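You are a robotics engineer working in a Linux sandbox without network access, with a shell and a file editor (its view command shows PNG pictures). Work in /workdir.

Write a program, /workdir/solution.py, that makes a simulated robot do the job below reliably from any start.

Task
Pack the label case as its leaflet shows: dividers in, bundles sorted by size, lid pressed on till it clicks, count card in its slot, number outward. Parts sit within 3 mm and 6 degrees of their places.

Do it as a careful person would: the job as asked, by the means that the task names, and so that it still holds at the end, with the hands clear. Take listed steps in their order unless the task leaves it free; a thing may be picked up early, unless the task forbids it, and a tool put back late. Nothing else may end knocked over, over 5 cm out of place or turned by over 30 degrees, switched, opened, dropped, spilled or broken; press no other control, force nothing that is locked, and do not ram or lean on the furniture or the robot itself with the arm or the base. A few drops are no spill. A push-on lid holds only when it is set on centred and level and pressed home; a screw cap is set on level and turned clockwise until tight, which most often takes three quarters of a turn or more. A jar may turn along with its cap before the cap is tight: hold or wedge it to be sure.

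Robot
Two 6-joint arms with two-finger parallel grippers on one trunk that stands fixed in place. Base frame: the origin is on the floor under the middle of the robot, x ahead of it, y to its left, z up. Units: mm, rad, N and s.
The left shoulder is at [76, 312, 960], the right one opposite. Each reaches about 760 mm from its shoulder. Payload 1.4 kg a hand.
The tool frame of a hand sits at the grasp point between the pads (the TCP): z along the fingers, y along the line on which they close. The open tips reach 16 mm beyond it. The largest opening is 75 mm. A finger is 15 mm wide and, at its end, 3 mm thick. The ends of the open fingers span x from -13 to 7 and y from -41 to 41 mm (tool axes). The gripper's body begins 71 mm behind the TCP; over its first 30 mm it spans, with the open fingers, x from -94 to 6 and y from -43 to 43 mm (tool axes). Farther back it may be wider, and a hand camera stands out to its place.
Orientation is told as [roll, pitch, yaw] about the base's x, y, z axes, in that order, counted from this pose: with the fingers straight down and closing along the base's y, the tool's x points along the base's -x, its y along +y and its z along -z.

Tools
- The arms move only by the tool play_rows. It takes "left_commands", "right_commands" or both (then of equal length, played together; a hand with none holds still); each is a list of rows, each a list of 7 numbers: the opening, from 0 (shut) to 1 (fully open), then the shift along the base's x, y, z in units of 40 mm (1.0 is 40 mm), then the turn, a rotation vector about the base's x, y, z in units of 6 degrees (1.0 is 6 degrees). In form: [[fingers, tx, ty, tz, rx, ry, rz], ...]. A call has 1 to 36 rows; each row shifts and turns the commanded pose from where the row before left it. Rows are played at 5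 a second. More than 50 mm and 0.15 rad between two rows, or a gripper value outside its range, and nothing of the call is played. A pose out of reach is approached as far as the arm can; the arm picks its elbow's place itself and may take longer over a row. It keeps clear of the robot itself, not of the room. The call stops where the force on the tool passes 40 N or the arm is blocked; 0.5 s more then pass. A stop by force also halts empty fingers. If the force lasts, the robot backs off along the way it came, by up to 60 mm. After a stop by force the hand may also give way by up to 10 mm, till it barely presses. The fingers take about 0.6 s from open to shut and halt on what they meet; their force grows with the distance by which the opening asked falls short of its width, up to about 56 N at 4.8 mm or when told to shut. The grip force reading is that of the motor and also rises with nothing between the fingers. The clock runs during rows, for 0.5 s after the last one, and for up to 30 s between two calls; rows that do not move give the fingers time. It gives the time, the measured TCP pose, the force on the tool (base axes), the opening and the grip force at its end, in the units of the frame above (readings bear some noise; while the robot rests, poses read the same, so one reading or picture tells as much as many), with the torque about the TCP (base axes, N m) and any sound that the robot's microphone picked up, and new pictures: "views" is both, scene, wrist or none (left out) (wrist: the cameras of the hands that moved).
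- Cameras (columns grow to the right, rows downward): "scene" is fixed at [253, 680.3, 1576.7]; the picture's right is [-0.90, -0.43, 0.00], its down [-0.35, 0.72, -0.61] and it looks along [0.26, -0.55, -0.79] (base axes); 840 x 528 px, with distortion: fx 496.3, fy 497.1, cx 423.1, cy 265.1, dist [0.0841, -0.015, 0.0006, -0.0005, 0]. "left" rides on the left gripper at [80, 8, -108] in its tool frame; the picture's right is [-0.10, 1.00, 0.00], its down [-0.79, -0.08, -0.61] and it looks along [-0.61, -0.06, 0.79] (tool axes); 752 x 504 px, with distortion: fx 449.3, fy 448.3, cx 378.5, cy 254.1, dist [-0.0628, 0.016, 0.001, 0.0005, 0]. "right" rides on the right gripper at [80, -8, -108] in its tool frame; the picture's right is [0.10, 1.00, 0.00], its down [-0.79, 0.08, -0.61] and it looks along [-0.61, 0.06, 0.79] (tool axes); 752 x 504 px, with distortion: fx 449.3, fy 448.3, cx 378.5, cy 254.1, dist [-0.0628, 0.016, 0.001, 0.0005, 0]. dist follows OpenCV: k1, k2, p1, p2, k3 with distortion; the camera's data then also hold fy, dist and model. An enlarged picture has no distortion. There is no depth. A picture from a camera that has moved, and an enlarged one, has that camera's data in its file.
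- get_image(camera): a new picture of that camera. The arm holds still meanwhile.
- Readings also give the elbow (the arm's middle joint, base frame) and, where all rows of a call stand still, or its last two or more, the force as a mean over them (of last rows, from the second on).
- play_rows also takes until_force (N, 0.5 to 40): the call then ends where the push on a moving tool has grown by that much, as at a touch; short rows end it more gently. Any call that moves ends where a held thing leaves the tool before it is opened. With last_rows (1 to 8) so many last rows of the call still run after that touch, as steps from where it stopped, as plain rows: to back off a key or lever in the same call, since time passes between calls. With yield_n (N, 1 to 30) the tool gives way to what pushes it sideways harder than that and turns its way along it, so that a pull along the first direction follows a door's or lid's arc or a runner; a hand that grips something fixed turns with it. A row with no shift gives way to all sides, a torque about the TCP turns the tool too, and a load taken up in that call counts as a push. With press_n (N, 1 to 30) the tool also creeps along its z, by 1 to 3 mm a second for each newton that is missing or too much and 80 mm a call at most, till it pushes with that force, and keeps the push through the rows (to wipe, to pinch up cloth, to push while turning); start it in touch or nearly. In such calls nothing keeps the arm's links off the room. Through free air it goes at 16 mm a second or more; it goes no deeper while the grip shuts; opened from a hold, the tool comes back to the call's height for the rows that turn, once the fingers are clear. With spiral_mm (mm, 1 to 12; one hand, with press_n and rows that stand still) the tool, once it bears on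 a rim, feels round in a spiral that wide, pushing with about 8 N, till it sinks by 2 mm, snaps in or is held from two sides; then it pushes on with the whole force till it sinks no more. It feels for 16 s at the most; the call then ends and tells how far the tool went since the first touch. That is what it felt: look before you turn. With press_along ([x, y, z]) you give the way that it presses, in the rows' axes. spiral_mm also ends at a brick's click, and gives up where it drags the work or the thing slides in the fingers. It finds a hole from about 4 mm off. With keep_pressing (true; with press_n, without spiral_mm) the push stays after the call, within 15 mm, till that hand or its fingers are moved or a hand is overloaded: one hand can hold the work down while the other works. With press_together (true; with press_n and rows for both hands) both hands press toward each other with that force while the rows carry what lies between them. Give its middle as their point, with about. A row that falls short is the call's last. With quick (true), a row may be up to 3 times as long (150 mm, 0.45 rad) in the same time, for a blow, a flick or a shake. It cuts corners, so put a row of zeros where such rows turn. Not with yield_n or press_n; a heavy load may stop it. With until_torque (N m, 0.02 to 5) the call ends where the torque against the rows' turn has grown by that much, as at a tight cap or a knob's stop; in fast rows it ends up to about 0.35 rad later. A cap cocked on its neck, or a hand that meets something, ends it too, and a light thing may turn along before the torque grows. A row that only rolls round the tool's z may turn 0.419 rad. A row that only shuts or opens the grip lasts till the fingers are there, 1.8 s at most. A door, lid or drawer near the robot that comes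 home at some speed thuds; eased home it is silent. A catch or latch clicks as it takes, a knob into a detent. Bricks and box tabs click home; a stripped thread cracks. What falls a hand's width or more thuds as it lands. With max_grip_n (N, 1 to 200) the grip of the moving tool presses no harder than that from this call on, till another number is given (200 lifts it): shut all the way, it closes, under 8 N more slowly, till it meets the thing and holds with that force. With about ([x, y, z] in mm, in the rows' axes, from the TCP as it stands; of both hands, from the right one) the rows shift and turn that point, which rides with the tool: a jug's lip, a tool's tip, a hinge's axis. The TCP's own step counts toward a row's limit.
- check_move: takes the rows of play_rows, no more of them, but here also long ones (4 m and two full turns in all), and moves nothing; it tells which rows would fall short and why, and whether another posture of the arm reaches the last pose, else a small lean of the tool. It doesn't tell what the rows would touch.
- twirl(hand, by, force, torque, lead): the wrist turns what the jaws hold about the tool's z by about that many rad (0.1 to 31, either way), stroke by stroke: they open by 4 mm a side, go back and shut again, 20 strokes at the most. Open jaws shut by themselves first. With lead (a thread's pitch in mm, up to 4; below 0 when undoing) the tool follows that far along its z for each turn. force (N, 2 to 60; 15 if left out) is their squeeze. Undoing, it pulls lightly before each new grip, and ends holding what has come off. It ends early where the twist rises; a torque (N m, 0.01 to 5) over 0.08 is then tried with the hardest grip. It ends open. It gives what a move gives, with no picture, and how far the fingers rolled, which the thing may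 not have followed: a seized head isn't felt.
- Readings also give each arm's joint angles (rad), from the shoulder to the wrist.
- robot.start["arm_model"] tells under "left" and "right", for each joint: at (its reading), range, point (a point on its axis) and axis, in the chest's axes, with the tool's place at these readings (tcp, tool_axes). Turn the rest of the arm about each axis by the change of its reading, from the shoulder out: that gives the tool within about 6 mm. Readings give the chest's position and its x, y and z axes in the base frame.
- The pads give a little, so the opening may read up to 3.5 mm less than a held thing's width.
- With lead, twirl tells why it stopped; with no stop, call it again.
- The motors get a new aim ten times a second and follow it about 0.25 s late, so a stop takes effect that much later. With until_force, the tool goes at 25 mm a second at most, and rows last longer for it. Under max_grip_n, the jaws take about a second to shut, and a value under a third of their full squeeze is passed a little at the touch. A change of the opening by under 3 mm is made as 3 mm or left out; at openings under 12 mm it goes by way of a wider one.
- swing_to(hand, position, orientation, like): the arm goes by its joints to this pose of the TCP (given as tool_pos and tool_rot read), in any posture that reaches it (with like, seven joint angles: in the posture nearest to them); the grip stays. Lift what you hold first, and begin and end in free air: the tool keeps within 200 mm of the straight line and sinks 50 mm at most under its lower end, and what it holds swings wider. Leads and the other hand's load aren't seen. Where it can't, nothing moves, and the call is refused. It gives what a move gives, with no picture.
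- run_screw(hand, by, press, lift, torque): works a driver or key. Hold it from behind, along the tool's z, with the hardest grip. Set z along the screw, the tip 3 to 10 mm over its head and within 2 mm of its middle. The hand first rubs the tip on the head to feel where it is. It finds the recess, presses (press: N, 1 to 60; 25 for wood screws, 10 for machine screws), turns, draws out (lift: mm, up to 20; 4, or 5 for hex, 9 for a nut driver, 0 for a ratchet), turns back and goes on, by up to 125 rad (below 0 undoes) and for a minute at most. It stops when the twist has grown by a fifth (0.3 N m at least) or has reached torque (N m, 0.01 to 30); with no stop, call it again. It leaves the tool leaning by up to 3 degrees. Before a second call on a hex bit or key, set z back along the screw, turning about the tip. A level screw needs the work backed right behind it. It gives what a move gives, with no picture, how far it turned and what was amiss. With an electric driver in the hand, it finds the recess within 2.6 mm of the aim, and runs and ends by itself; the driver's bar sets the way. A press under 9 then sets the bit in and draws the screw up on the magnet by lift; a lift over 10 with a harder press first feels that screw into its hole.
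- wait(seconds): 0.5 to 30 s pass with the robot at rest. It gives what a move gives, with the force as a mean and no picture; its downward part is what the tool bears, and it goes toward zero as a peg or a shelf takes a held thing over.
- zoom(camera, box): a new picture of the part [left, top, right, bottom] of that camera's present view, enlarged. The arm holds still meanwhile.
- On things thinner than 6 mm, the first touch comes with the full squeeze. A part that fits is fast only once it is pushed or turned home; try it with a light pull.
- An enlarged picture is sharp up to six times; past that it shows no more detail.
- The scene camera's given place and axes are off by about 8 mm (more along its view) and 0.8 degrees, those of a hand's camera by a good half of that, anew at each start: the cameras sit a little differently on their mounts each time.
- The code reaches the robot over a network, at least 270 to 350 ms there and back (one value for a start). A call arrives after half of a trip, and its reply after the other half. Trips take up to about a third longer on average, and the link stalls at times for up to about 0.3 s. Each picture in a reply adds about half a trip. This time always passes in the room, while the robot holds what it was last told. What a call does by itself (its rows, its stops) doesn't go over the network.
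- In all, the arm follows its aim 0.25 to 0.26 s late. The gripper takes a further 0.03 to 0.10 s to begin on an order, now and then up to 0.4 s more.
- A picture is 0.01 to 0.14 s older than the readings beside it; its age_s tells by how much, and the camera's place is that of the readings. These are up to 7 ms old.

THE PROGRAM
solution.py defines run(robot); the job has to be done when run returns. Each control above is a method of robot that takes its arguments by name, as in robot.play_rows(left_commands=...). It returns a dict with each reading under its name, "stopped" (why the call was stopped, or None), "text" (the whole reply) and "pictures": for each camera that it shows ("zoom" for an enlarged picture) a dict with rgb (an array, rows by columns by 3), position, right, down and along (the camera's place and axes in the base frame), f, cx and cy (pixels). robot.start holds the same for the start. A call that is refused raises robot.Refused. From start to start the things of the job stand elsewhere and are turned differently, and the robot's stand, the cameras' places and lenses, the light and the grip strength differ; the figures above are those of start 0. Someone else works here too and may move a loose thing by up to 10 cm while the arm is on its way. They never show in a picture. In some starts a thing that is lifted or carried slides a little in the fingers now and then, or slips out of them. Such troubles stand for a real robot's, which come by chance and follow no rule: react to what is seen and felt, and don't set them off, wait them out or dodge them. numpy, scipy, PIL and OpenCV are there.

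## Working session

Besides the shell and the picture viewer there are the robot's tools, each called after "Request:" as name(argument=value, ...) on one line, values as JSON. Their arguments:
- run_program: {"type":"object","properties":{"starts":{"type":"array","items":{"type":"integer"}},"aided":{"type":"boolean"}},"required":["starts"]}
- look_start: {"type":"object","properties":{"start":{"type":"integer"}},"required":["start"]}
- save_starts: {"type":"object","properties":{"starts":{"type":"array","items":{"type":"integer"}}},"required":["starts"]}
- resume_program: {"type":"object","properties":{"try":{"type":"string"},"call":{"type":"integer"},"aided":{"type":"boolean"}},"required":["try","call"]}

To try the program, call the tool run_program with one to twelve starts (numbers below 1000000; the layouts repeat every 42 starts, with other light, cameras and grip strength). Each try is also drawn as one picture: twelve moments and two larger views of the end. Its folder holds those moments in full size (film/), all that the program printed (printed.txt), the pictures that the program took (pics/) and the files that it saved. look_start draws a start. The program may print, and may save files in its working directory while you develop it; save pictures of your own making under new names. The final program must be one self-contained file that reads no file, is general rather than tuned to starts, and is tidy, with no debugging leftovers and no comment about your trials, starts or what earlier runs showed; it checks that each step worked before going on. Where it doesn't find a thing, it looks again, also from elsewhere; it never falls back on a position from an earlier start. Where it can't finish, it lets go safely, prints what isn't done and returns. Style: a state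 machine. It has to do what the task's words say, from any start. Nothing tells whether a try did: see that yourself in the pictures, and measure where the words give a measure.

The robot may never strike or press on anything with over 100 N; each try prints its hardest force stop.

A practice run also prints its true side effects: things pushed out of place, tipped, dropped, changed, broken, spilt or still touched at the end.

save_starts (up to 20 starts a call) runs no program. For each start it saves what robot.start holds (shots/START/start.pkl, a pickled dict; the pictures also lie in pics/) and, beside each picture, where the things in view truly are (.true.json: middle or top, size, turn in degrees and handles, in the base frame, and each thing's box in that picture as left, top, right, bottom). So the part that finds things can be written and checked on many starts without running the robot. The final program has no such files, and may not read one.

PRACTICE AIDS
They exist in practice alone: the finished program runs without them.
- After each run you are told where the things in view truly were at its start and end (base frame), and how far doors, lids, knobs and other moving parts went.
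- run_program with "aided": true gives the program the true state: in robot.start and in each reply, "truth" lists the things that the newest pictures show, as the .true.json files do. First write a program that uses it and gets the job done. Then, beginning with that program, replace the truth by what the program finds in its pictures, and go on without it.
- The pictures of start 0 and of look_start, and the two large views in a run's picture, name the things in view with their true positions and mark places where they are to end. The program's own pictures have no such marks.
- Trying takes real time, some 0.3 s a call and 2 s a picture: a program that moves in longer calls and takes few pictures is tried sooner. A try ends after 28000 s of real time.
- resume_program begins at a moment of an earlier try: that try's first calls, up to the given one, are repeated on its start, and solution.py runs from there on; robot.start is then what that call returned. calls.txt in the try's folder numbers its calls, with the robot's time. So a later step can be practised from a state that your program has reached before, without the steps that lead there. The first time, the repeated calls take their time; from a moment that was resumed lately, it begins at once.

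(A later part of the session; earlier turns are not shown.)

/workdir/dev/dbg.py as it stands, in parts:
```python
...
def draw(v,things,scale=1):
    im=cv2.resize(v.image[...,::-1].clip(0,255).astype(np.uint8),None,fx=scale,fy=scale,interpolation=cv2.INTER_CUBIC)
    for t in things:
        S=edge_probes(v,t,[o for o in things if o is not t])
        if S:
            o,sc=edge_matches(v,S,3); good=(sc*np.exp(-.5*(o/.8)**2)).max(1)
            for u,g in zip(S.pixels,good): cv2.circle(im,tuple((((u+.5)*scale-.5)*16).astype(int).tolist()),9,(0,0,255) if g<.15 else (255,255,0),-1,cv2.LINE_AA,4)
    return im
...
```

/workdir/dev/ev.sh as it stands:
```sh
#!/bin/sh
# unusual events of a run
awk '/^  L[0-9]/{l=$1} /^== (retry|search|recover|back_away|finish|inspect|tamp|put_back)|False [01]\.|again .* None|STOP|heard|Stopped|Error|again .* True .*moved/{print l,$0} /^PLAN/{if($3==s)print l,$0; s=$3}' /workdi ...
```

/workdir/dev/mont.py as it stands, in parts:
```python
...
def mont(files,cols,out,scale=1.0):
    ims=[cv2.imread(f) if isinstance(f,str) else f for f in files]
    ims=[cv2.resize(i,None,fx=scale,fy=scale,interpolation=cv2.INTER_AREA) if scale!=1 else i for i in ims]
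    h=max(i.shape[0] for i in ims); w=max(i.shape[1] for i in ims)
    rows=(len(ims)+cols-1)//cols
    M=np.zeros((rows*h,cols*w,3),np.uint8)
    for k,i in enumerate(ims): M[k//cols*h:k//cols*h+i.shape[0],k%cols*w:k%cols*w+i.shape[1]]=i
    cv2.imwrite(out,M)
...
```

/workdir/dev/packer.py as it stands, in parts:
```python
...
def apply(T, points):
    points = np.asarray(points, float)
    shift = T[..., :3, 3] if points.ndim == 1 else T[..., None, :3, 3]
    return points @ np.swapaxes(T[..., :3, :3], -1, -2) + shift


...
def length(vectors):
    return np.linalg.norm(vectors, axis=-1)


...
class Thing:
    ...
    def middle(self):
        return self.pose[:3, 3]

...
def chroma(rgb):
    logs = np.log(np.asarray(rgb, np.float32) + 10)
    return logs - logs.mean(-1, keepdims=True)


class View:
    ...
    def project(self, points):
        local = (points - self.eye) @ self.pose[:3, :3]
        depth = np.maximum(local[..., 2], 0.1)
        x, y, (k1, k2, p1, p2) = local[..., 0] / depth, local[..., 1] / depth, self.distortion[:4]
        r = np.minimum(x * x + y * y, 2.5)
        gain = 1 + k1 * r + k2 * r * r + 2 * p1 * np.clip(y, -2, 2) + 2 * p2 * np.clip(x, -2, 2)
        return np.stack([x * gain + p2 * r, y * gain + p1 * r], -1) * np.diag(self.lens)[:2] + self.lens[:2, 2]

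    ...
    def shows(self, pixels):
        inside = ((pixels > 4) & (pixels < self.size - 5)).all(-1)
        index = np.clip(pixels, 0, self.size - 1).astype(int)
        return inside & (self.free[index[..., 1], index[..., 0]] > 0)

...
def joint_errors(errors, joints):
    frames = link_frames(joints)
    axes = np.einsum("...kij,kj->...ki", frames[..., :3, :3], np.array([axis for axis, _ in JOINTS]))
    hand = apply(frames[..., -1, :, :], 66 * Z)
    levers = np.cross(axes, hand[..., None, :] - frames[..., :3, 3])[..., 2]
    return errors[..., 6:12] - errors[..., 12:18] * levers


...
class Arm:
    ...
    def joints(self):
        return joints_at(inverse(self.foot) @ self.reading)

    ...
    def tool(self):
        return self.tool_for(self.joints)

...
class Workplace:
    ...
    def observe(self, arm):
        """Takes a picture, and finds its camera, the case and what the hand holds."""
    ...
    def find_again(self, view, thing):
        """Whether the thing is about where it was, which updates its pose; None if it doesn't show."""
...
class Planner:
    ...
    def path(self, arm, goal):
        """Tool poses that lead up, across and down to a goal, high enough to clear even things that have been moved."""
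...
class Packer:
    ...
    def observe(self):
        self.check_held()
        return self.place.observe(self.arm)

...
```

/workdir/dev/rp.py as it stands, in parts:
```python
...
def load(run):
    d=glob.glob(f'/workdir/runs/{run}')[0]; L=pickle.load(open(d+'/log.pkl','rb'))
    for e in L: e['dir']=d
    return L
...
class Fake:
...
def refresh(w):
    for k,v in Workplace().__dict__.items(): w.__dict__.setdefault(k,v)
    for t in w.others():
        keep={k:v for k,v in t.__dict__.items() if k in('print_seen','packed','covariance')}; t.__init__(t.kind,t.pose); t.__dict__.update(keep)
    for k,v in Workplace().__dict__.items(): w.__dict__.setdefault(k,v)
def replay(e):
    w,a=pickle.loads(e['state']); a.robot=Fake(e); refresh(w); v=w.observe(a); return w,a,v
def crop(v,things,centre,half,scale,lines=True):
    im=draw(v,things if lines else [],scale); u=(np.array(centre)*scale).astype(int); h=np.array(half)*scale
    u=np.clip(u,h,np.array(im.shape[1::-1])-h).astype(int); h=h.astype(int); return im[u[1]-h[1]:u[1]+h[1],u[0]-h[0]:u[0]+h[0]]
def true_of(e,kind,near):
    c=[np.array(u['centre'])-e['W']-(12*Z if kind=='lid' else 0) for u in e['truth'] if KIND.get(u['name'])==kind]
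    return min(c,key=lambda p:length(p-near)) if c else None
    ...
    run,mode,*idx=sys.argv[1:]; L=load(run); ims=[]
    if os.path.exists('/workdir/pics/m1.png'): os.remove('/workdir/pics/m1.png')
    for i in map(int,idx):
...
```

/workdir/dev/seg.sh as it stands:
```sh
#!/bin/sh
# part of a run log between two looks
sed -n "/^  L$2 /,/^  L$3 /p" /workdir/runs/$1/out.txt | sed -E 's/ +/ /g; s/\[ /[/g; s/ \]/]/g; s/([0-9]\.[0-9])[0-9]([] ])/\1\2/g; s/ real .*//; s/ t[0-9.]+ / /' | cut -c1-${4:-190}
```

```bash
cd /workdir/dev && sh seg.sh 023_start147 13 21 165 | grep -v '^== \(carry\|choose\)\|again x' | sed 's/stopped in row//; s/(left hand): the force on the tool passed//' | head -44; sh seg.sh 023_start147 143 145 165; sh ev.sh 023_start63 130 | head -40
```

```text
 L13 #38 tool [-4.6 -23.1 37.9] lag -0.5 case [-0.1 -3.2] 0.0 b1.00/53 c0.96/853 h0.42/33 h0.50/34 off [-1.2 0.1 -0.0] [0.0 0.1 -0.3] slide [-0.1 -0.0 0.4] -0.0 ERR 
== release #38
 #39 l n2 g13 d [0. 0. 0.] w 12.9 0.1 F [2.3, -1.7, 0.0] 
 #40 l n3 g13 d [-1.1 1.0 13.1] w 12.9 0.1 F [-5.7, 2.1, 0.5] 
 #41 l n2 g13 d [0.1 -0.2 35.0] w 12.9 0.0 F [-6.9, 3.7, -0.3] 
== verify #41
 #42 l n12 g75 d [-11.1 22.2 9.7] w 75.0 0.2 F [-4.4, 1.8, -0.8] 
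 L14 #43 tool [-16.1 -1.8 95.8] lag -0.4 case [-0.6 -1.3] -0.0 b0.99/91 c0.91/614
 again divider True 0.49/49 at [-0.3 -21.6 17.] [-0. 0. -1.] moved [0.3 -0.0 -0.] [-0.1 0. -0.5] ERR [0.3 -1.6 -0.]
PLAN step 1 divider at [22. 245. 13.] left w 2.4 gap 7.0 pack cost 1.1 grip [0. -12. 0.] skew 0 target [0. 77. 17.] [0. 0. -0.]
== approach #43
 #44 l n25 g16 d [36.8 258.7 -37.1] w 15.9 0.1 F [5.9, 1.2, -0.1] 
 L15 #45 tool [9.7 241.1 58.7] lag -2.1 case [-0.6 -1.3] -0.0 b0.18/609 c0.00/0 b0.59/599 c0.00/0
 again divider True 0.67/46 at [22.4 245. 13.] [0. 0. 90.] moved [0. 0. 0.] [0. 0. 0.] ERR [0. 0. 0.]
== grasp #45
 #46 l n2 g16 d [8.4 1.0 -4.9] w 15.9 0.0 F [-6.6, -0.6, 0.6] 
 #47 l n1 g16 d [-4.4 -0.1 -3.4] w 15.9 0.0 F [7.1, -0.7, 0.5] STOP  1  its limit at 40 N (the readings are fr
== back_away #47
 #48 l n4 g16 d [-1.9 -0.3 29.9] w 15.9 0.1 F [4.6, 0.1, -0.4] STOP  4  its limit at 40 N (the readings are fr
== survey #48
 #49 l n16 g75 d [-77.5 -7.4 91.2] w 74.5 0.0 F [4.0, 0.5, 1.0] EXTRA {'stops so far': '2, the hardest at 40 N'}
 L16 #50 tool [-38.1 238.7 166.5] lag 1.2 case [-3.6 -2.1] 0.1 b0.19/399 c0.78/356
PLAN step 1 divider at [18. 243. 13.] left w 2.4 gap 7.0 pack cost 1.0 grip [0. -12. 180.] skew 0 target [-0. 77. 17.] [0. 0. 180.]
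== approach #50
 #51 l n17 g16 d [56.1 11.5 -101.6] w 15.9 0.1 F [3.2, -0.8, 0.7] EXTRA {'stops so far': '2, the hardest at 40 N'}
 L17 #52 tool [8.5 250.8 59.9] lag 0.4 case [-3.6 -2.1] 0.1 b0.42/571 c0.40/45 b0.64/558 c0.10/143 c0.12/597 c0.04/498 c0.07/579
 again divider True 0.52/67 at [22.4 245. 13.] [0. 0. 90.] moved [4.5 2.2 0.0] [0. 0. -0.2] ERR [0. 0. 0.]
== grasp #52
 #53 l n3 g16 d [11.3 -3.5 -3.8] w 15.9 0.1 F [-6.3, -0.7, 0.0] EXTRA {'stops so far': '2, the hardest at 40 N'}
 #54 l n1 g16 d [-0.4 -0.1 -0.9] w 15.9 0.0 F [-6.7, -1.4, -0.4] EXTRA {'stops so far': '2, the hardest at 40 N'}
 #55 l n1 g16 d [-0.8 -0.1 -0.0] w 15.9 0.1 F [-6.0, -1.3, -0.8] EXTRA {'stops so far': '2, the hardest at 40 N'}
 #56 l n1 g16 d [-1.0 -0.2 -0.1] w 15.9 0.1 F [7.2, 0.9, -0.7] STOP  1  its limit at 40 N (the readings are fr
== back_away #56
 #57 l n4 g16 d [-3.2 -0.2 30.0] w 15.9 0.0 F [6.8, 0.5, -0.9] STOP  4  its limit at 40 N (the readings are fr
== survey #57
 #58 l n16 g75 d [-73.4 5.2 100.4] w 75.0 0.1 F [6.7, 0.7, 0.3] STOP  4  its limit at 40 N (the readings are f
== back_away #58
 #59 l n4 g75 d [-5.4 -0.6 29.8] w 75.0 0.0 F [5.9, 0.1, 0.2] STOP  4  its limit at 40 N (the readings are fro
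== survey #59
 #60 l n15 g75 d [-73.4 5.1 48.6] w 75.0 0.2 F [3.4, 0.1, 1.5] EXTRA {'stops so far': '6, the hardest at 40 N'}
 L18 #61 tool [-31.2 254.5 156.1] lag 1.6 case [-0.7 -0.0] 0.0 b0.77/395 c0.85/292
PLAN step 1 divider at [22. 245. 13.] left w 2.4 gap 7.0 pack cost 2.0 grip [0. -27. 0.] skew 0 target [-0. 77. 17.] [0. 0. 0.]
== approach #61
 #62 l n18 g16 d [53.8 -19.8 -93.2] w 15.9 0.1 F [1.6, 0.4, -1.8] EXTRA {'stops so far': '6, the hardest at 40 N'}
 L143 #442 tool [-49.5 -117.6 62.5] lag 0.1 case [1.0 -4.9] -0.1 b1.00/93 c0.85/142 h0.91/33 h0.89/36 off [0.4 -0.1 15.9] [-0.0 -0.5 -0.1] slide [0.0 0.0 -1.0] -0.1 
 #443 l n1 g0 d [0.1 0.5 -3.1] w 0.9 56.6 F [-4.8, 1.7, -0.4] EXTRA {'stops so far': '10, the hardest at 40 N'}
 #444 l n1 g0 d [-0.0 0.0 -3.1] w 0.9 57.5 F [4.8, -3.1, -0.7] EXTRA {'stops so far': '10, the hardest at 40 N'}
 #445 l n1 g0 d [-0.0 0.0 -3.0] w 0.9 57.1 F [-6.4, 3.9, 0.7] EXTRA {'stops so far': '10, the hardest at 40 N'}
 #446 l n1 g0 d [-0.0 0.0 -3.] w 0.9 56.8 F [5.4, -3.3, -0.2] EXTRA {'stops so far': '10, the hardest at 40 N'}
 #447 l n1 g0 d [-0.0 0.0 -2.1] w 0.9 57.5 F [6.3, -3.1, 0.1] EXTRA {'stops so far': '10, the hardest at 40 N'}
 L144 #448 tool [-50.1 -117.5 47.2] lag -1.0 case [1.0 -5.1] -0.1 b1.00/88 c0.70/151 h0.62/24 h0.56/25 off [-0.5 0.1 0.6] [0.0 0.3 -0.3] slide [0.0 -0.1 -1.0] -0.0 E
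== release #448
 #449 l n2 g13 d [0. 0. 0.] w 12.9 0.0 F [0.8, -0.4, 0.1] EXTRA {'stops so far': '10, the hardest at 40 N'}
 #450 l n3 g13 d [1.0 -1.1 16.2] w 12.9 0.0 F [-4.6, 3.6, 0.0] EXTRA {'stops so far': '10, the hardest at 40 N'}
 #451 l n3 g13 d [-0.5 0.4 36.1] w 12.9 0.1 F [5.6, -3.8, -1.1] EXTRA {'stops so far': '10, the hardest at 40 N'}
== verify #451
 #452 l n17 g75 d [-32.8 -5.9 7.5] w 75.0 0.1 F [5.9, -2.6, 0.9] STOP stopped in row 1 (left hand): the force on the tool passed its limit at 40 N (the readings are 
== back_away #452
 #453 l n4 g75 d [-5.2 4.3 28.9] w 75.0 0.1 F [-33.9, 20.0, -9.1] EXTRA {'stops so far': '11, the hardest at 40 N'}
== choose #453
== survey #453
 #454 l n17 g75 d [-65.3 -2.2 35.6] w 75.0 0.1 F [1.8, -1.4, 0.6] EXTRA {'stops so far': '11, the hardest at 40 N'}
 L145 #455 tool [-124.2 -107.1 147.3] lag 0.2 case [-0.7 -0.5] 0.2 b0.98/86 c0.73/298
L8 PLAN step 0 divider at [-33 245 13] left w 2 gap 7 pack cost 0 grip [0 -18 0] skew 0
L14 #45 t98 l n2 g16 d [-8 0 -5] w 15 0  STOP  1 (left hand): the force on the tool passed its limit at 40 N (the readings are fro
L14 == back_away #45 
L14 #46 t100 l n4 g16 d [-3 -0 30] w 16 0  STOP  4 (left hand): the force on the tool passed its limit at 40 N (the readings are f
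L14 #47 t101 l n17 g75 d [-66 -4 121] w 52 0  STOP  3 (left hand): the force on the tool passed its limit at 40 N (the readings ar
L14 == back_away #47 
L14 #48 t103 l n4 g75 d [-5 -0 30] w 74 0  STOP  4 (left hand): the force on the tool passed its limit at 40 N (the readings are f
L15 PLAN step 1 divider at [22 245 13] left w 2 gap 7 pack cost 1 grip [0 -12 180] skew 6
L67 again xxl False 0.43/121 at [-0 27 16 ] [0 0 0] ERR [-9 -1 -8 ]
L69 again xxl False 0.36/101 at [-1 25 16 ] [0 -0 -14] ERR [-10 -3 -8 ]
L70 PLAN step 5 xxl at [-0 27 21] left w 27 gap 7 pack cost 5 grip [0 -21 0] skew 11
L71 == search #208 
L74 again lid False 0.11/137 at [-126 0 12] [-0 -0 -0] ERR [29 -7 0]
L74 == search #216 
L78 == search #226 
L82 == search #236 
L86 == search #246 
L90 == search #256 
L94 == search #266 
L96 again xxl False 0.43/83 at [4 29 15] [-0 -0 7] ERR [-5 0 -8 ]
L98 PLAN step 5 xxl at [12 26 21] left w 44 gap 3 relay cost 6 grip [0 0 90] skew 0
L103 PLAN step 5 xxl at [-186 -209 12] left w 27 gap 7 pack cost 1 grip [0 -15 180] skew 0
L159 == back_away #459 
L160 PLAN step 10 xxxl at [-282 44 4] right w 44 gap 7 relay cost 7 grip [-0 80 -90] skew 0
L165 again xxxl False 0.10/105 at [-203 -188 12 ] [0 0 -120] ERR [7 -4 0 ]
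L166 PLAN step 10 xxxl at [-210 -185 13] left w 44 gap 7 relay cost 11 grip [180 50 -90] skew 0
L167 PLAN step 10 xxxl at [-211 -186 12] right w 27 gap 7 pack cost 2 grip [0 -30 180] skew 0
L175 == inspect #510 
L176 again divider False 0.37/59 at [-1 76 17 ] [0 0 0] ERR [-0 -0 0 ]
L188 #547 t1133 l n15 g0 d [0 0 0] w 55 56  {'press_n': 26, 'press_along': [0, 0, -1]} EXTRA {'heard': 'snap', 'stops so far': '4,
L198 == inspect #582 
L199 == finish #584 
```

```bash
cd /workdir && for f in runs/01[5-9]*/out.txt runs/02*/out.txt; do n=$(grep -c 'passed its limit' $f); [ $n -gt 0 ] && echo $f $n $(grep 'passed its limit' $f | head -1 | cut -c1-60); done; ls runs/023_start147/film | head -20; grep -n -m3 -A0 'limit' runs/023_start147/calls.txt | cut -c1-600; sed -n 44,50p runs/023_start147/calls.txt | cut -c1-300; grep -m1 '#47 ' runs/023_start147/out.txt
```

```text
runs/016_start55/out.txt 1 #394 t564.0 l n2 g61 d [0. 0. 0.] w 61.2 0.5 F [2.7, -1.7
runs/017_start49/out.txt 1 #482 t734.1 r n2 g61 d [0. 0. 0.] w 64.8 0.2 F [-0.1, -1.
runs/017_start53/out.txt 1 #49 t98.8 l n4 g16 d [-2.07 0.02 29.92] w 16.8 0.0 F [2.
runs/017_start64/out.txt 1 #419 t615.6 l n2 g61 d [0. 0. 0.] w 64.9 0.1 F [0.5, 0.4,
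runs/017_start68/out.txt 4 #389 t583.5 l n4 g0 d [ -4.66 2.18 -14.16] w 0.8 56.5 F
runs/019_start95/out.txt 1 #454 t746.9 l n2 g61 d [0. 0. 0.] w 64.9 0.0 F [1.8, -3.0
runs/021_start59/out.txt 1 #93 t179.7 l n7 g0 d [ -1.97 2.2 -30.16] w 27.3 32.6 F
runs/023_start147/out.txt 10 #47 t99.7 l n1 g16 d [-4.48 -0.14 -3.49] w 15.9 0.0 F [7.
runs/023_start151/out.txt 1 #554 t883.8 l n3 g0 d [ 2.08 0. -9.41] w 55.8 59.0 F [
runs/023_start63/out.txt 4 #45 t98.0 l n2 g16 d [-8.65 0.33 -5.48] w 15.8 0.0 F [-2
00_0s.png
01_23s.png
02_70s.png
03_95s.png
04_144s.png
05_182s.png
06_254s.png
07_316s.png
08_441s.png
09_545s.png
10_709s.png
11_764s.png
44 95.2 s play_rows
45 95.5 s get_image
46 98.3 s play_rows
47 99.7 s play_rows
48 101.5 s play_rows
49 105.6 s play_rows
50 105.9 s get_image
   #47 t99.7 l n1 g16 d [-4.48 -0.14 -3.49] w 15.9 0.0 F [7.1, -0.7, 0.5]  STOP stopped in row 1 (left hand): the force on the tool passed its limit at 40 N (the readings are from after the stop); the commanded pose is now the measured one EXTRA {'stops so far': '1, the hardest at 40 N', 'stopped in row 1 (left hand)': 'the force on the tool passed its limit at 40 N (the readings are from after the stop); the commanded pose is now the measured one'}
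```

View /workdir/runs/023_start147/film.png

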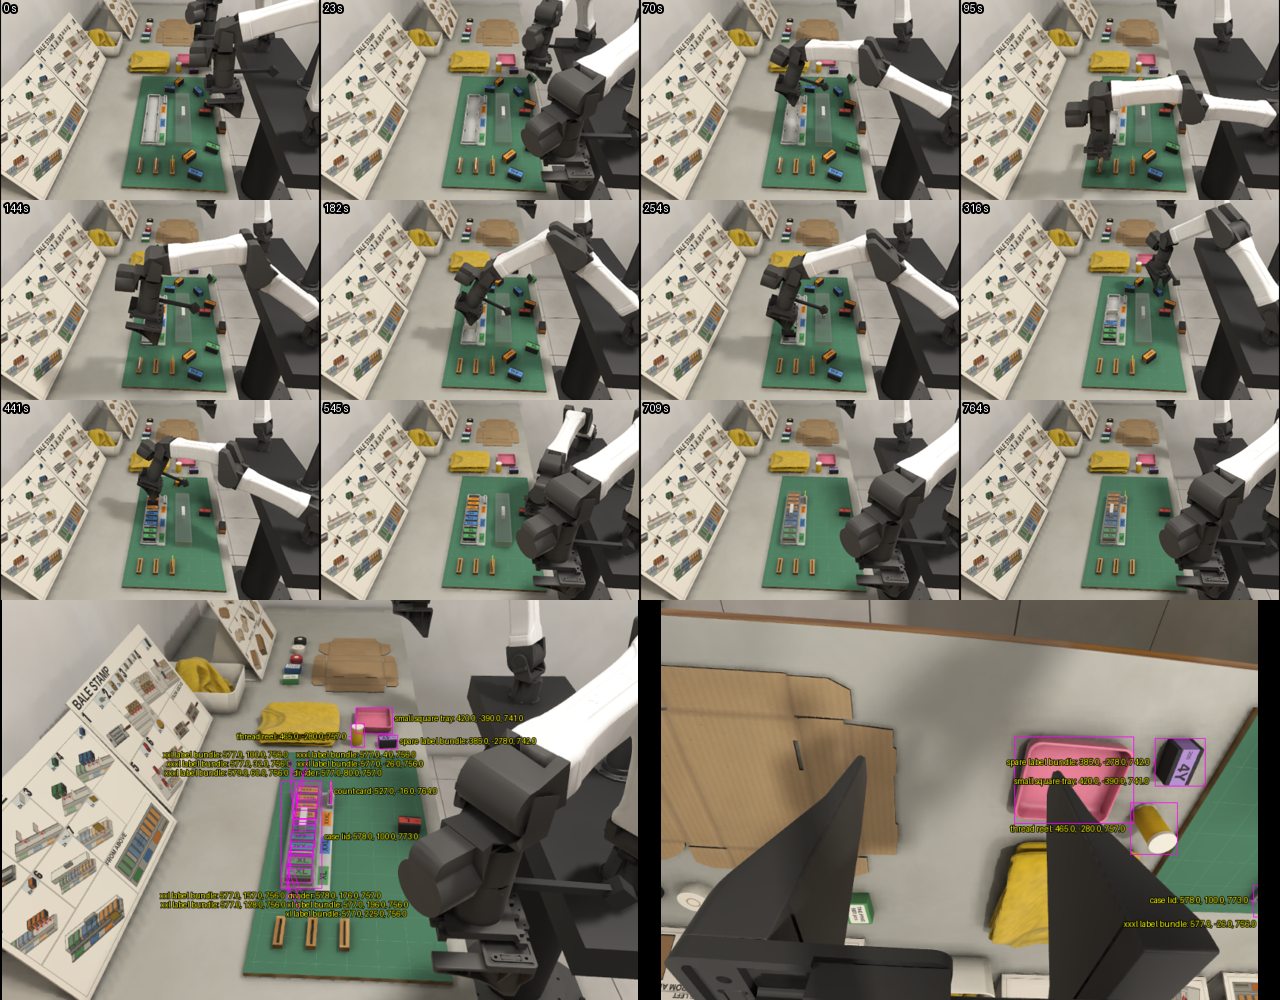

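```bash
cd /workdir/dev && python3 - <<'E'
from rp import *
import re
for run in ['023_start147','023_start63','017_start53','017_start68']:
    L=load(run); last=None; seen=set()
    for line in open(f'/workdir/runs/{run}/out.txt'):
        m=re.match(r'  L(\d+) ',line)
        if m: last=int(m[1])
        if 'passed its limit' in line and last not in seen:
            seen.add(last); w,a=pickle.loads(L[last]['state']); print(run,last,a.joints.round(2),'bend %.2f'%(a.joints[2]-STRAIGHT_ELBOW),a.foot[:3,3].round(),joint_errors(a.errors,a.joints).round(3))
# distribution of least bends in other runs
for d in sorted(glob.glob('/workdir/runs/02[13]_start*')):
    L=load(os.path.basename(d)); b=np.array([pickle.loads(e['state'])[1].joints[2]-STRAIGHT_ELBOW for e in L]); print(os.path.basename(d),np.sort(b)[[0,3,10]].round(2),end='; ')
E
```

```text
023_start147 15 [ 0.1   1.18  0.66  1.17 -0.2  -1.46] bend 0.42 [ 60. 300. 960.] [-0.    0.01  0.01  0.1  -0.01 -0.  ]
023_start147 17 [0.08 1.14 0.73 1.17 0.2  1.65] bend 0.49 [ 60. 300. 960.] [-0.    0.01 -0.02  0.12 -0.01 -0.01]
023_start147 19 [ 0.01  1.22  0.6   1.23 -0.46 -1.56] bend 0.36 [ 60. 300. 960.] [-0.    0.02 -0.02  0.12 -0.01 -0.  ]
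023_start147 144 [-0.57  1.19  0.71  0.89  0.37  0.96] bend 0.47 [ 60. 300. 960.] [-0.    0.02 -0.04  0.15 -0.02 -0.  ]
023_start63 14 [ 0.09  1.18  0.65  1.18 -0.24 -1.47] bend 0.41 [ 60. 300. 960.] [-0.    0.01  0.    0.1  -0.01 -0.01]
017_start53 12 [-0.22  1.26  0.54  1.34 -0.56 -1.85] bend 0.30 [ 60. 300. 960.] [-0.   -0.    0.01  0.04 -0.02  0.02]
017_start68 129 [-0.78  1.18  0.69  0.83  0.28  0.73] bend 0.45 [ 60. 300. 960.] [ 0.    0.01 -0.01  0.07  0.02  0.01]
017_start68 135 [-0.78  1.22  0.63  0.84  0.28  0.74] bend 0.39 [ 60. 300. 960.] [ 0.    0.01 -0.01  0.07  0.02  0.01]
017_start68 141 [-0.78  1.21  0.65  0.82  0.3   0.75] bend 0.41 [ 60. 300. 960.] [ 0.    0.01 -0.01  0.07  0.02  0.01]
017_start68 144 [-0.78  1.2   0.67  0.75  0.3   0.77] bend 0.43 [ 60. 300. 960.] [ 0.    0.01 -0.01  0.07  0.02  0.01]
021_start102 [0.42 0.43 0.48]; 021_start108 [0.37 0.43 0.5 ]; 021_start110 [0.32 0.41 0.46]; 021_start111 [0.42 0.5  0.53]; 021_start113 [0.52 0.55 0.56]; 021_start125 [0.39 0.42 0.49]; 021_start47 [0.25 0.38 0.41]; 021_start54 [0.18 0.2  0.23]; 021_start59 [0.19 0.23 0.29]; 021_start63 [0.35 0.38 0.4 ]; 021_start74 [0.28 0.3  0.4 ]; 021_start86 [0.45 0.63 0.68]; 023_start113 [0.25 0.39 0.53]; 023_start131 [0.27 0.28 0.4 ]; 023_start133 [0.43 0.5  0.53]; 023_start137 [0.39 0.42 0.5 ]; 023_start138 [0.37 0.4  0.46]; 023_start143 [0.33 0.42 0.49]; 023_start147 [0.33 0.38 0.44]; 023_start151 [0.36 0.45 0.49]; 023_start47 [0.36 0.4  0.47]; 023_start59 [0.38 0.44 0.49]; 023_start63 [0.36 0.45 0.48]; 023_start86 [0.28 0.37 0.43]; 
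```

```bash
cd /workdir/dev && python3 - <<'E'
from rp import *
ims=[]
def enh(im):
    f=im.astype(np.float32); b=cv2.GaussianBlur(f,(0,0),25); return np.clip(128+3.0*(cv2.GaussianBlur(f,(0,0),1.5)-b),0,255).astype(np.uint8)
L=load('023_start151')
for i in (140,147):
    w,a,v=replay(L[i]); ims+=[enh(draw(v,[],2.0))[:620]]
mont(ims,1,'/workdir/pics/m1.png')
E
```

```text
(no output)
```

View /workdir/pics/m1.png

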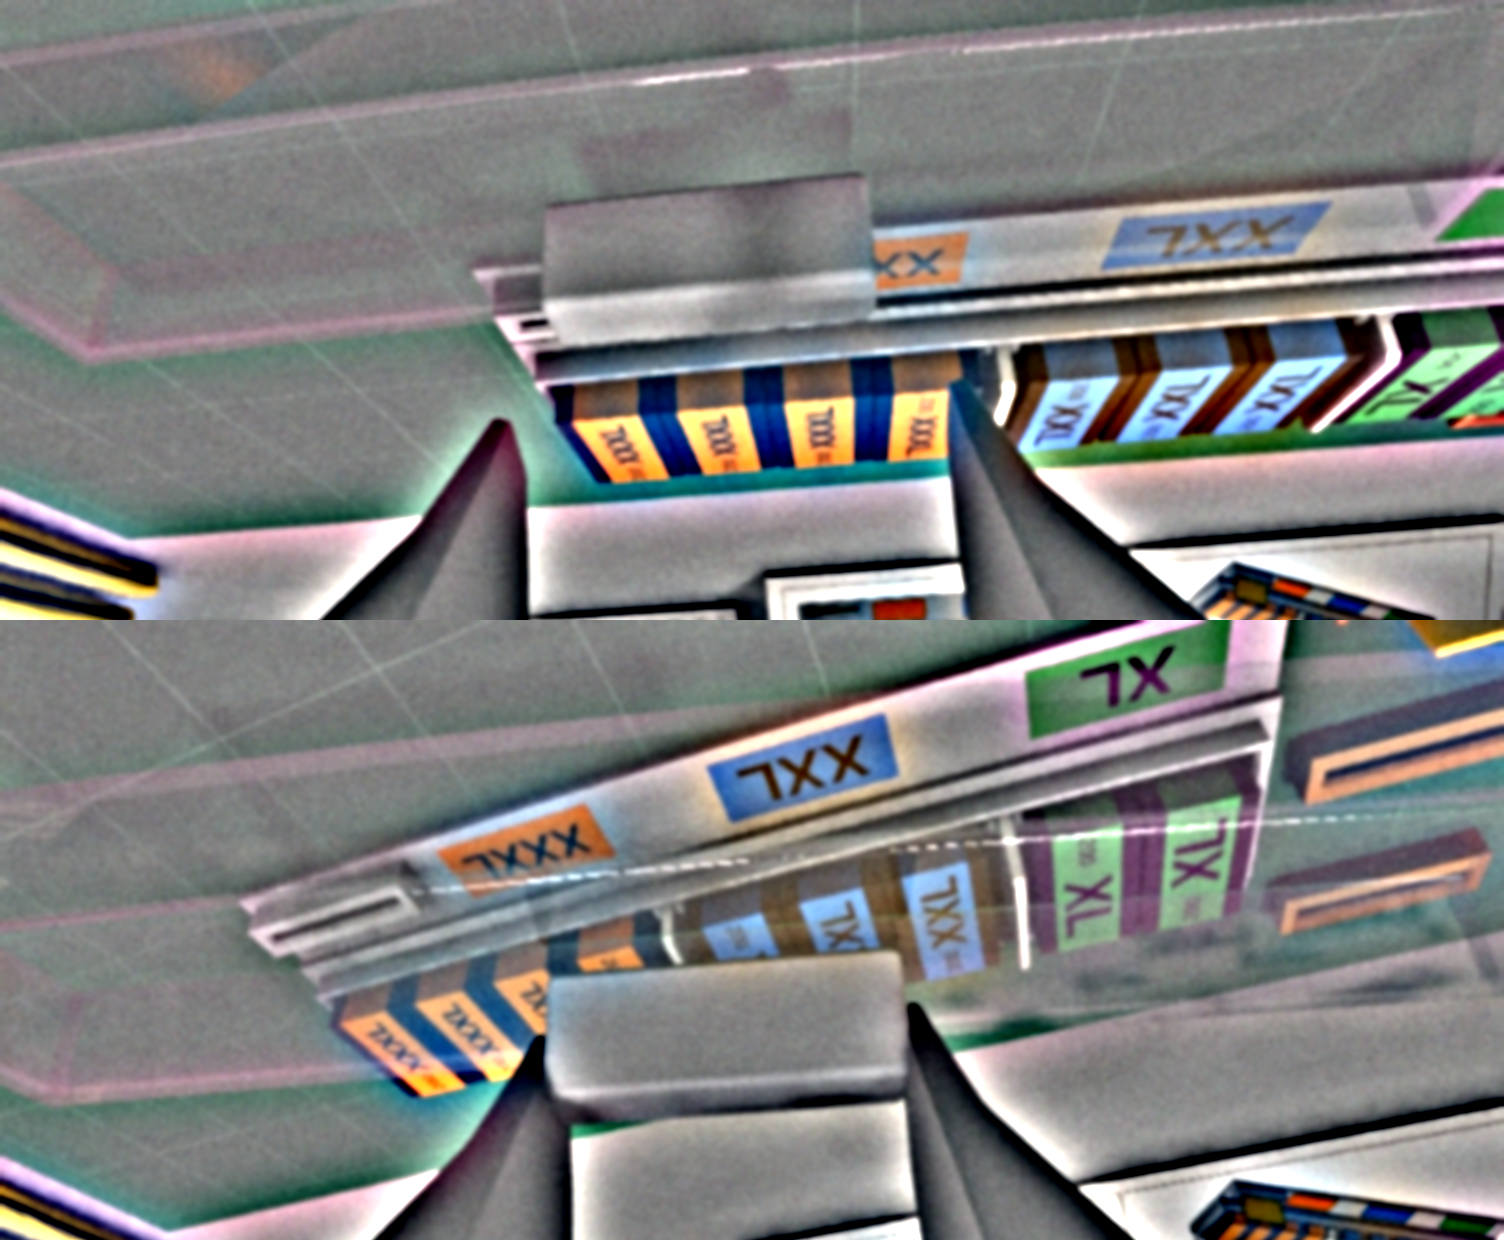

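```bash
cd /workdir/dev && python3 - <<'E'
from rp import *
ims=[]
for r,i in (('023_start151',140),('023_start151',141),('023_start47',123),('023_start47',124),('023_start138',158),('023_start138',159)):
    L=load(r); w,a,v=replay(L[i]); lid=[t for t in w.things if t.kind=='lid'][0]
    if not w.held: w.find_again(v,lid)
    else:
        w2,a2=pickle.loads(L[i]['state']); lid.pose=a.tool@w2.as_gripped
    u=v.project(apply(lid.pose,[0,0,15])); ims+=[crop(v,[lid],u,(125,90),2.5,True)]
    print(r,i,lid.middle.round(1),true_of(L[i],'lid',lid.middle), w.case.middle.round(1), true_of(L[i],'xxl',w.case.middle))
mont(ims,2,'/workdir/pics/m1.png')
E
```

```text
023_start151 140 [-143.9  -29.3   12.2] [-144.6  -29.    12. ] [-42.8  57.5   0. ] [-42.6  57.   16. ]
023_start151 141 [-45.   59.6  48.7] [-45.6  60.   49. ] [-43.5  57.8   0. ] [-42.6  57.   16. ]
023_start47 123 [-162.2  -27.8   12.2] [-162.6  -27.    12. ] [-51.2  17.2   0. ] [-52.6  18.   16. ]
023_start47 124 [-53.2  19.1  50.6] [-52.6  19.   51. ] [-51.2  17.8   0. ] [-52.6  18.   16. ]
023_start138 158 [-160.1  -27.2   12.4] [-162.6  -26.    12. ] [-51.8   1.8   0. ] [-54.6   4.   16. ]
023_start138 159 [-53.5   2.4  51.7] [-56.6   4.   51. ] [-51.9   2.4   0. ] [-54.6   4.   16. ]
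```

View /workdir/pics/m1.png

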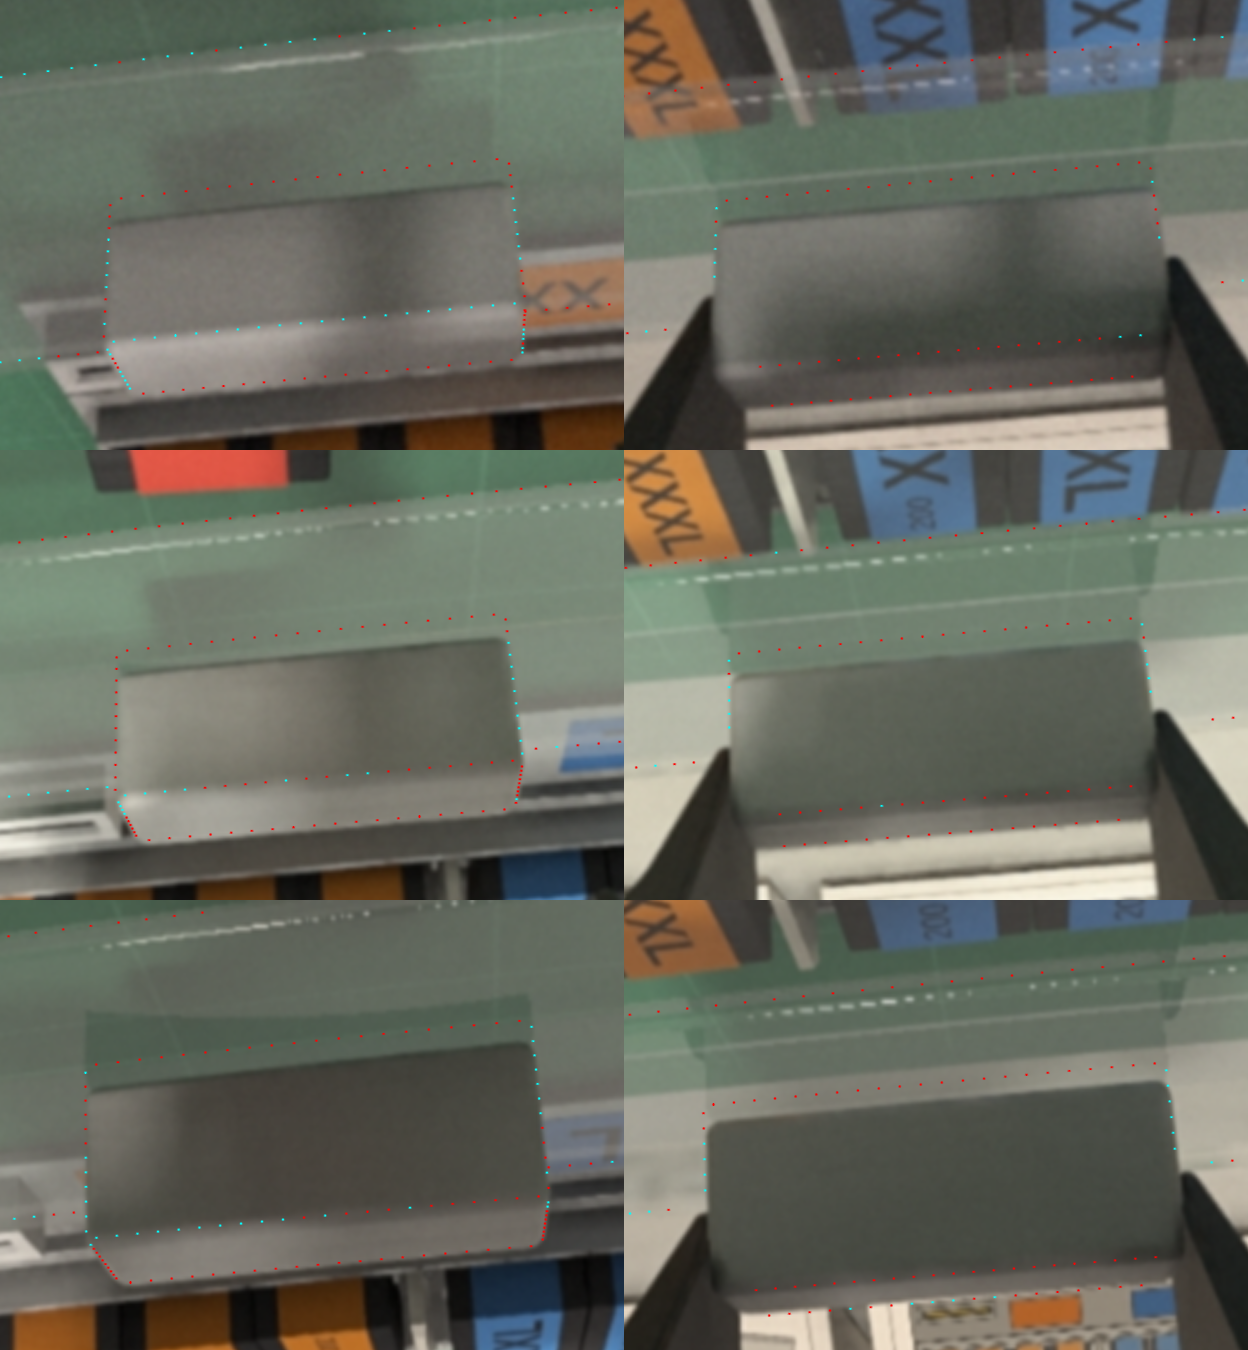

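```bash
cd /workdir/dev && cat > l1.py <<'E'
# epipolar-like image of the resting lid: for views of different elevation, the paleness across it
from rp import *
rows=[]
g=chroma(COLOURS['mat'])
for d in sorted(glob.glob('/workdir/runs/0(21|23)_start*'.replace('0(21|23)','02[13]')))+sorted(glob.glob('/workdir/runs/019_start*')):
    L=load(os.path.basename(d)); n=0
    for i,e in enumerate(L[:60]):
        if e['W'] is None or not e['truth']: continue
        t=true_of(e,'lid',np.zeros(3))
        if t is None or length(t-(-127.6,0,12))>.5: continue
        w,a=pickle.loads(e['state'])
        if not a.located or w.held or i%2: continue
        try: w,a,v=replay(e)
        except Exception as x: continue
        if not w.case_seen: continue
        eye=v.eye-(-127.6,0,0)
        if length(eye)>330: continue
        ang=np.arctan2(eye[2]-14,-eye[0]); n_=np.array([np.sin(ang),0,np.cos(ang)])
        s=np.arange(-50,50,.25); ys=np.r_[-120:-50:3,50:120:3]
        P=np.array([-127.6,0,14])+s[:,None,None]*n_+ys[None,:,None]*Y
        px=v.project(P); ok=v.shows(px)
        if (ok.mean(1)>.15).mean()<.7: continue
        c=cv2.remap(v.balanced,px.astype(np.float32),None,cv2.INTER_LINEAR); pale=1-chroma(c)@g/(g@g); pale[~ok]=np.nan
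        rows.append((ang,eye,np.nanmedian(pale,1))); n+=1
        if n>5: break
pickle.dump(rows,open('l1.pkl','wb')); print(len(rows))
E
time python3 l1.py 2>&1 | tail -1; cat > l2.py <<'E'
from rp import *
rows=sorted(pickle.load(open('l1.pkl','rb')),key=lambda r:r[0]); H=900//len(rows)
im=np.zeros((H*len(rows),1200,3),np.uint8)
for k,(ang,eye,p) in enumerate(rows):
    im[k*H:(k+1)*H]=np.repeat(np.clip((np.nan_to_num(p)+.1)*300,0,255),3)[None,:,None]
    n=np.array([np.sin(ang),np.cos(ang)]); f=np.array([np.cos(ang),-np.sin(ang)]); e=eye[::2]-(0,14)
    for (x,z),col in [((sx*30.4,z),col) for sx in(-1,1) for z,col in((0,(0,0,255)),(24.4,(0,255,0)),(27.8,(255,100,0)))]:
        q=np.array([x,z-14])-e; s=(q@n)/(q@f)*length(e); cv2.circle(im,(int((s+50)*12),k*H+H//2),1,col,-1)
    if k%6==0: cv2.putText(im,'%d'%np.degrees(ang),(2,k*H+10),0,.4,(0,255,255))
cv2.imwrite('/workdir/pics/m1.png',im)
E
python3 l2.py
```

```text
AttributeError: 'Arm' object has no attribute 'located'
real	0m0.376s
user	0m0.312s
sys	0m0.062s
Traceback (most recent call last):
  File "/workdir/dev/l2.py", line 2, in <module>
    rows=sorted(pickle.load(open('l1.pkl','rb')),key=lambda r:r[0]); H=900//len(rows)
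                            ~~~~^^^^^^^^^^^^^^^
FileNotFoundError: [Errno 2] No such file or directory: 'l1.pkl'
```

View /workdir/pics/m1.png

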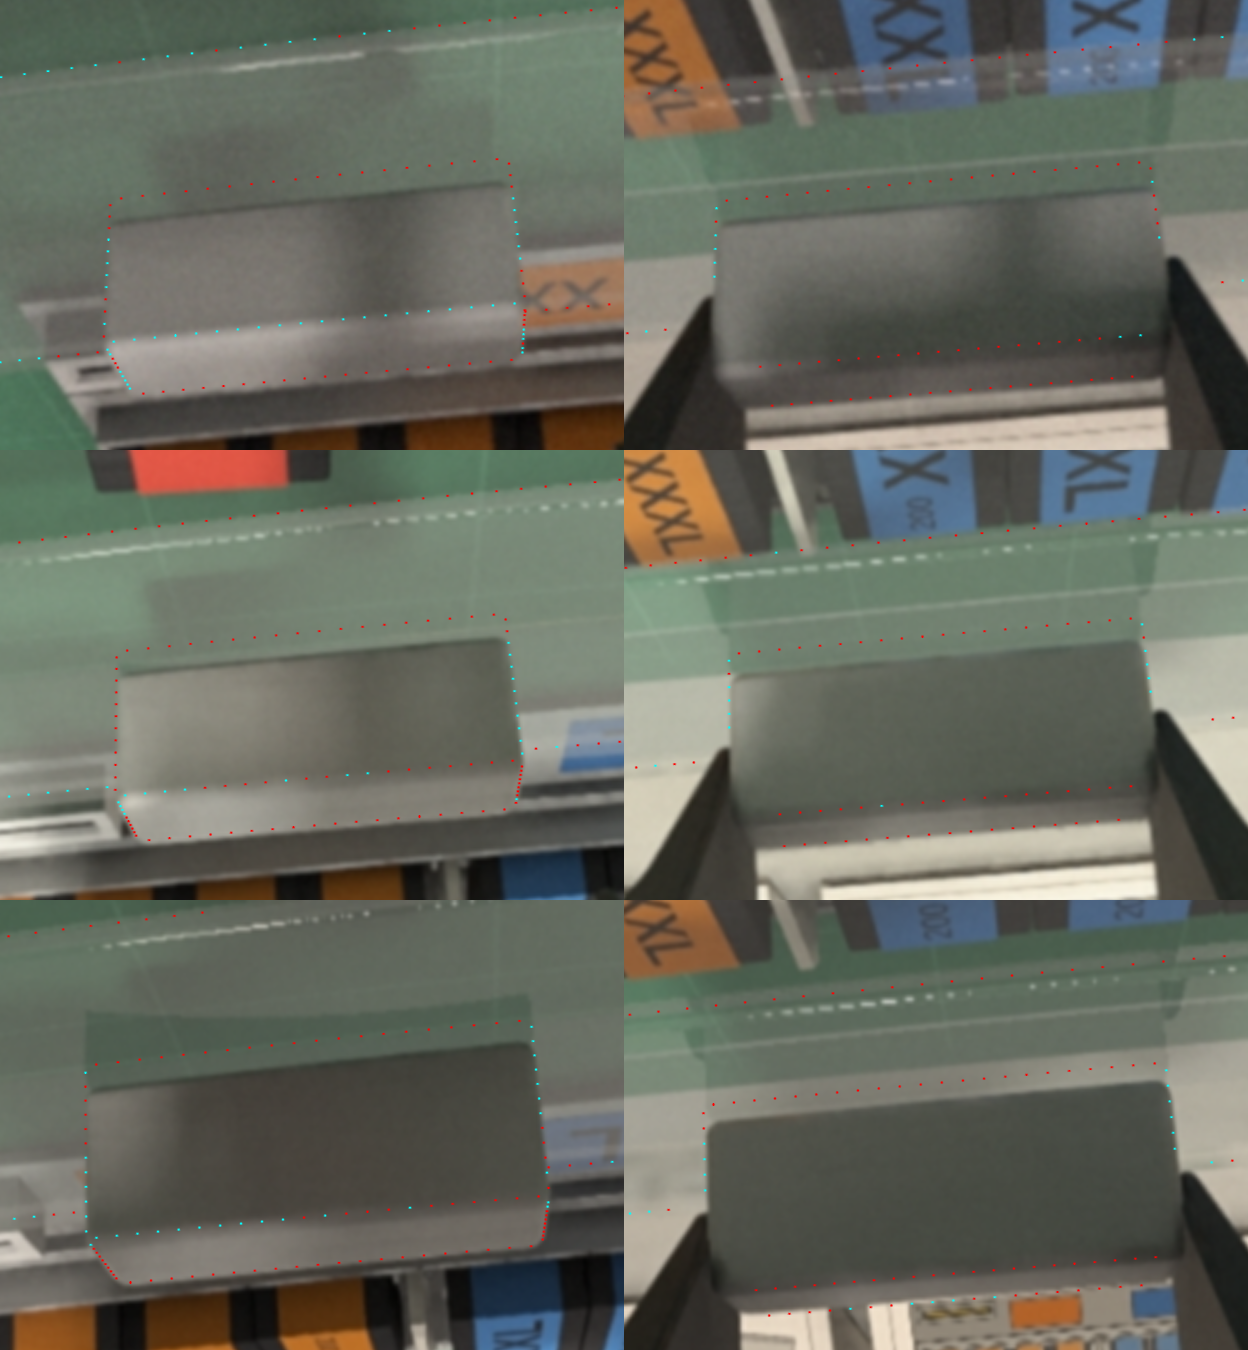

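```bash
cd /workdir/dev && python3 - <<'E'
s=open('rp.py').read()
s=s.replace("w,a=pickle.loads(e['state']); a.robot=Fake(e); refresh(w); v=w.observe(a); return w,a,v","w,a=state(e); v=w.observe(a); return w,a,v\ndef state(e):\n    w,a=pickle.loads(e['state']); a.robot=Fake(e); refresh(w); a.__dict__.setdefault('located',bool(a.sightings)); a.__dict__.setdefault('prior',(np.zeros(24),np.diag(ERROR_SPREAD**-2))); return w,a")
open('rp.py','w').write(s)
s=open('l1.py').read().replace("pickle.loads(e['state'])","state(e)"); open('l1.py','w').write(s)
E
rm /workdir/pics/m1.png; time python3 l1.py 2>&1 | tail -1; python3 l2.py
```

```text
24
real	0m25.365s
user	0m24.494s
sys	0m0.680s
```

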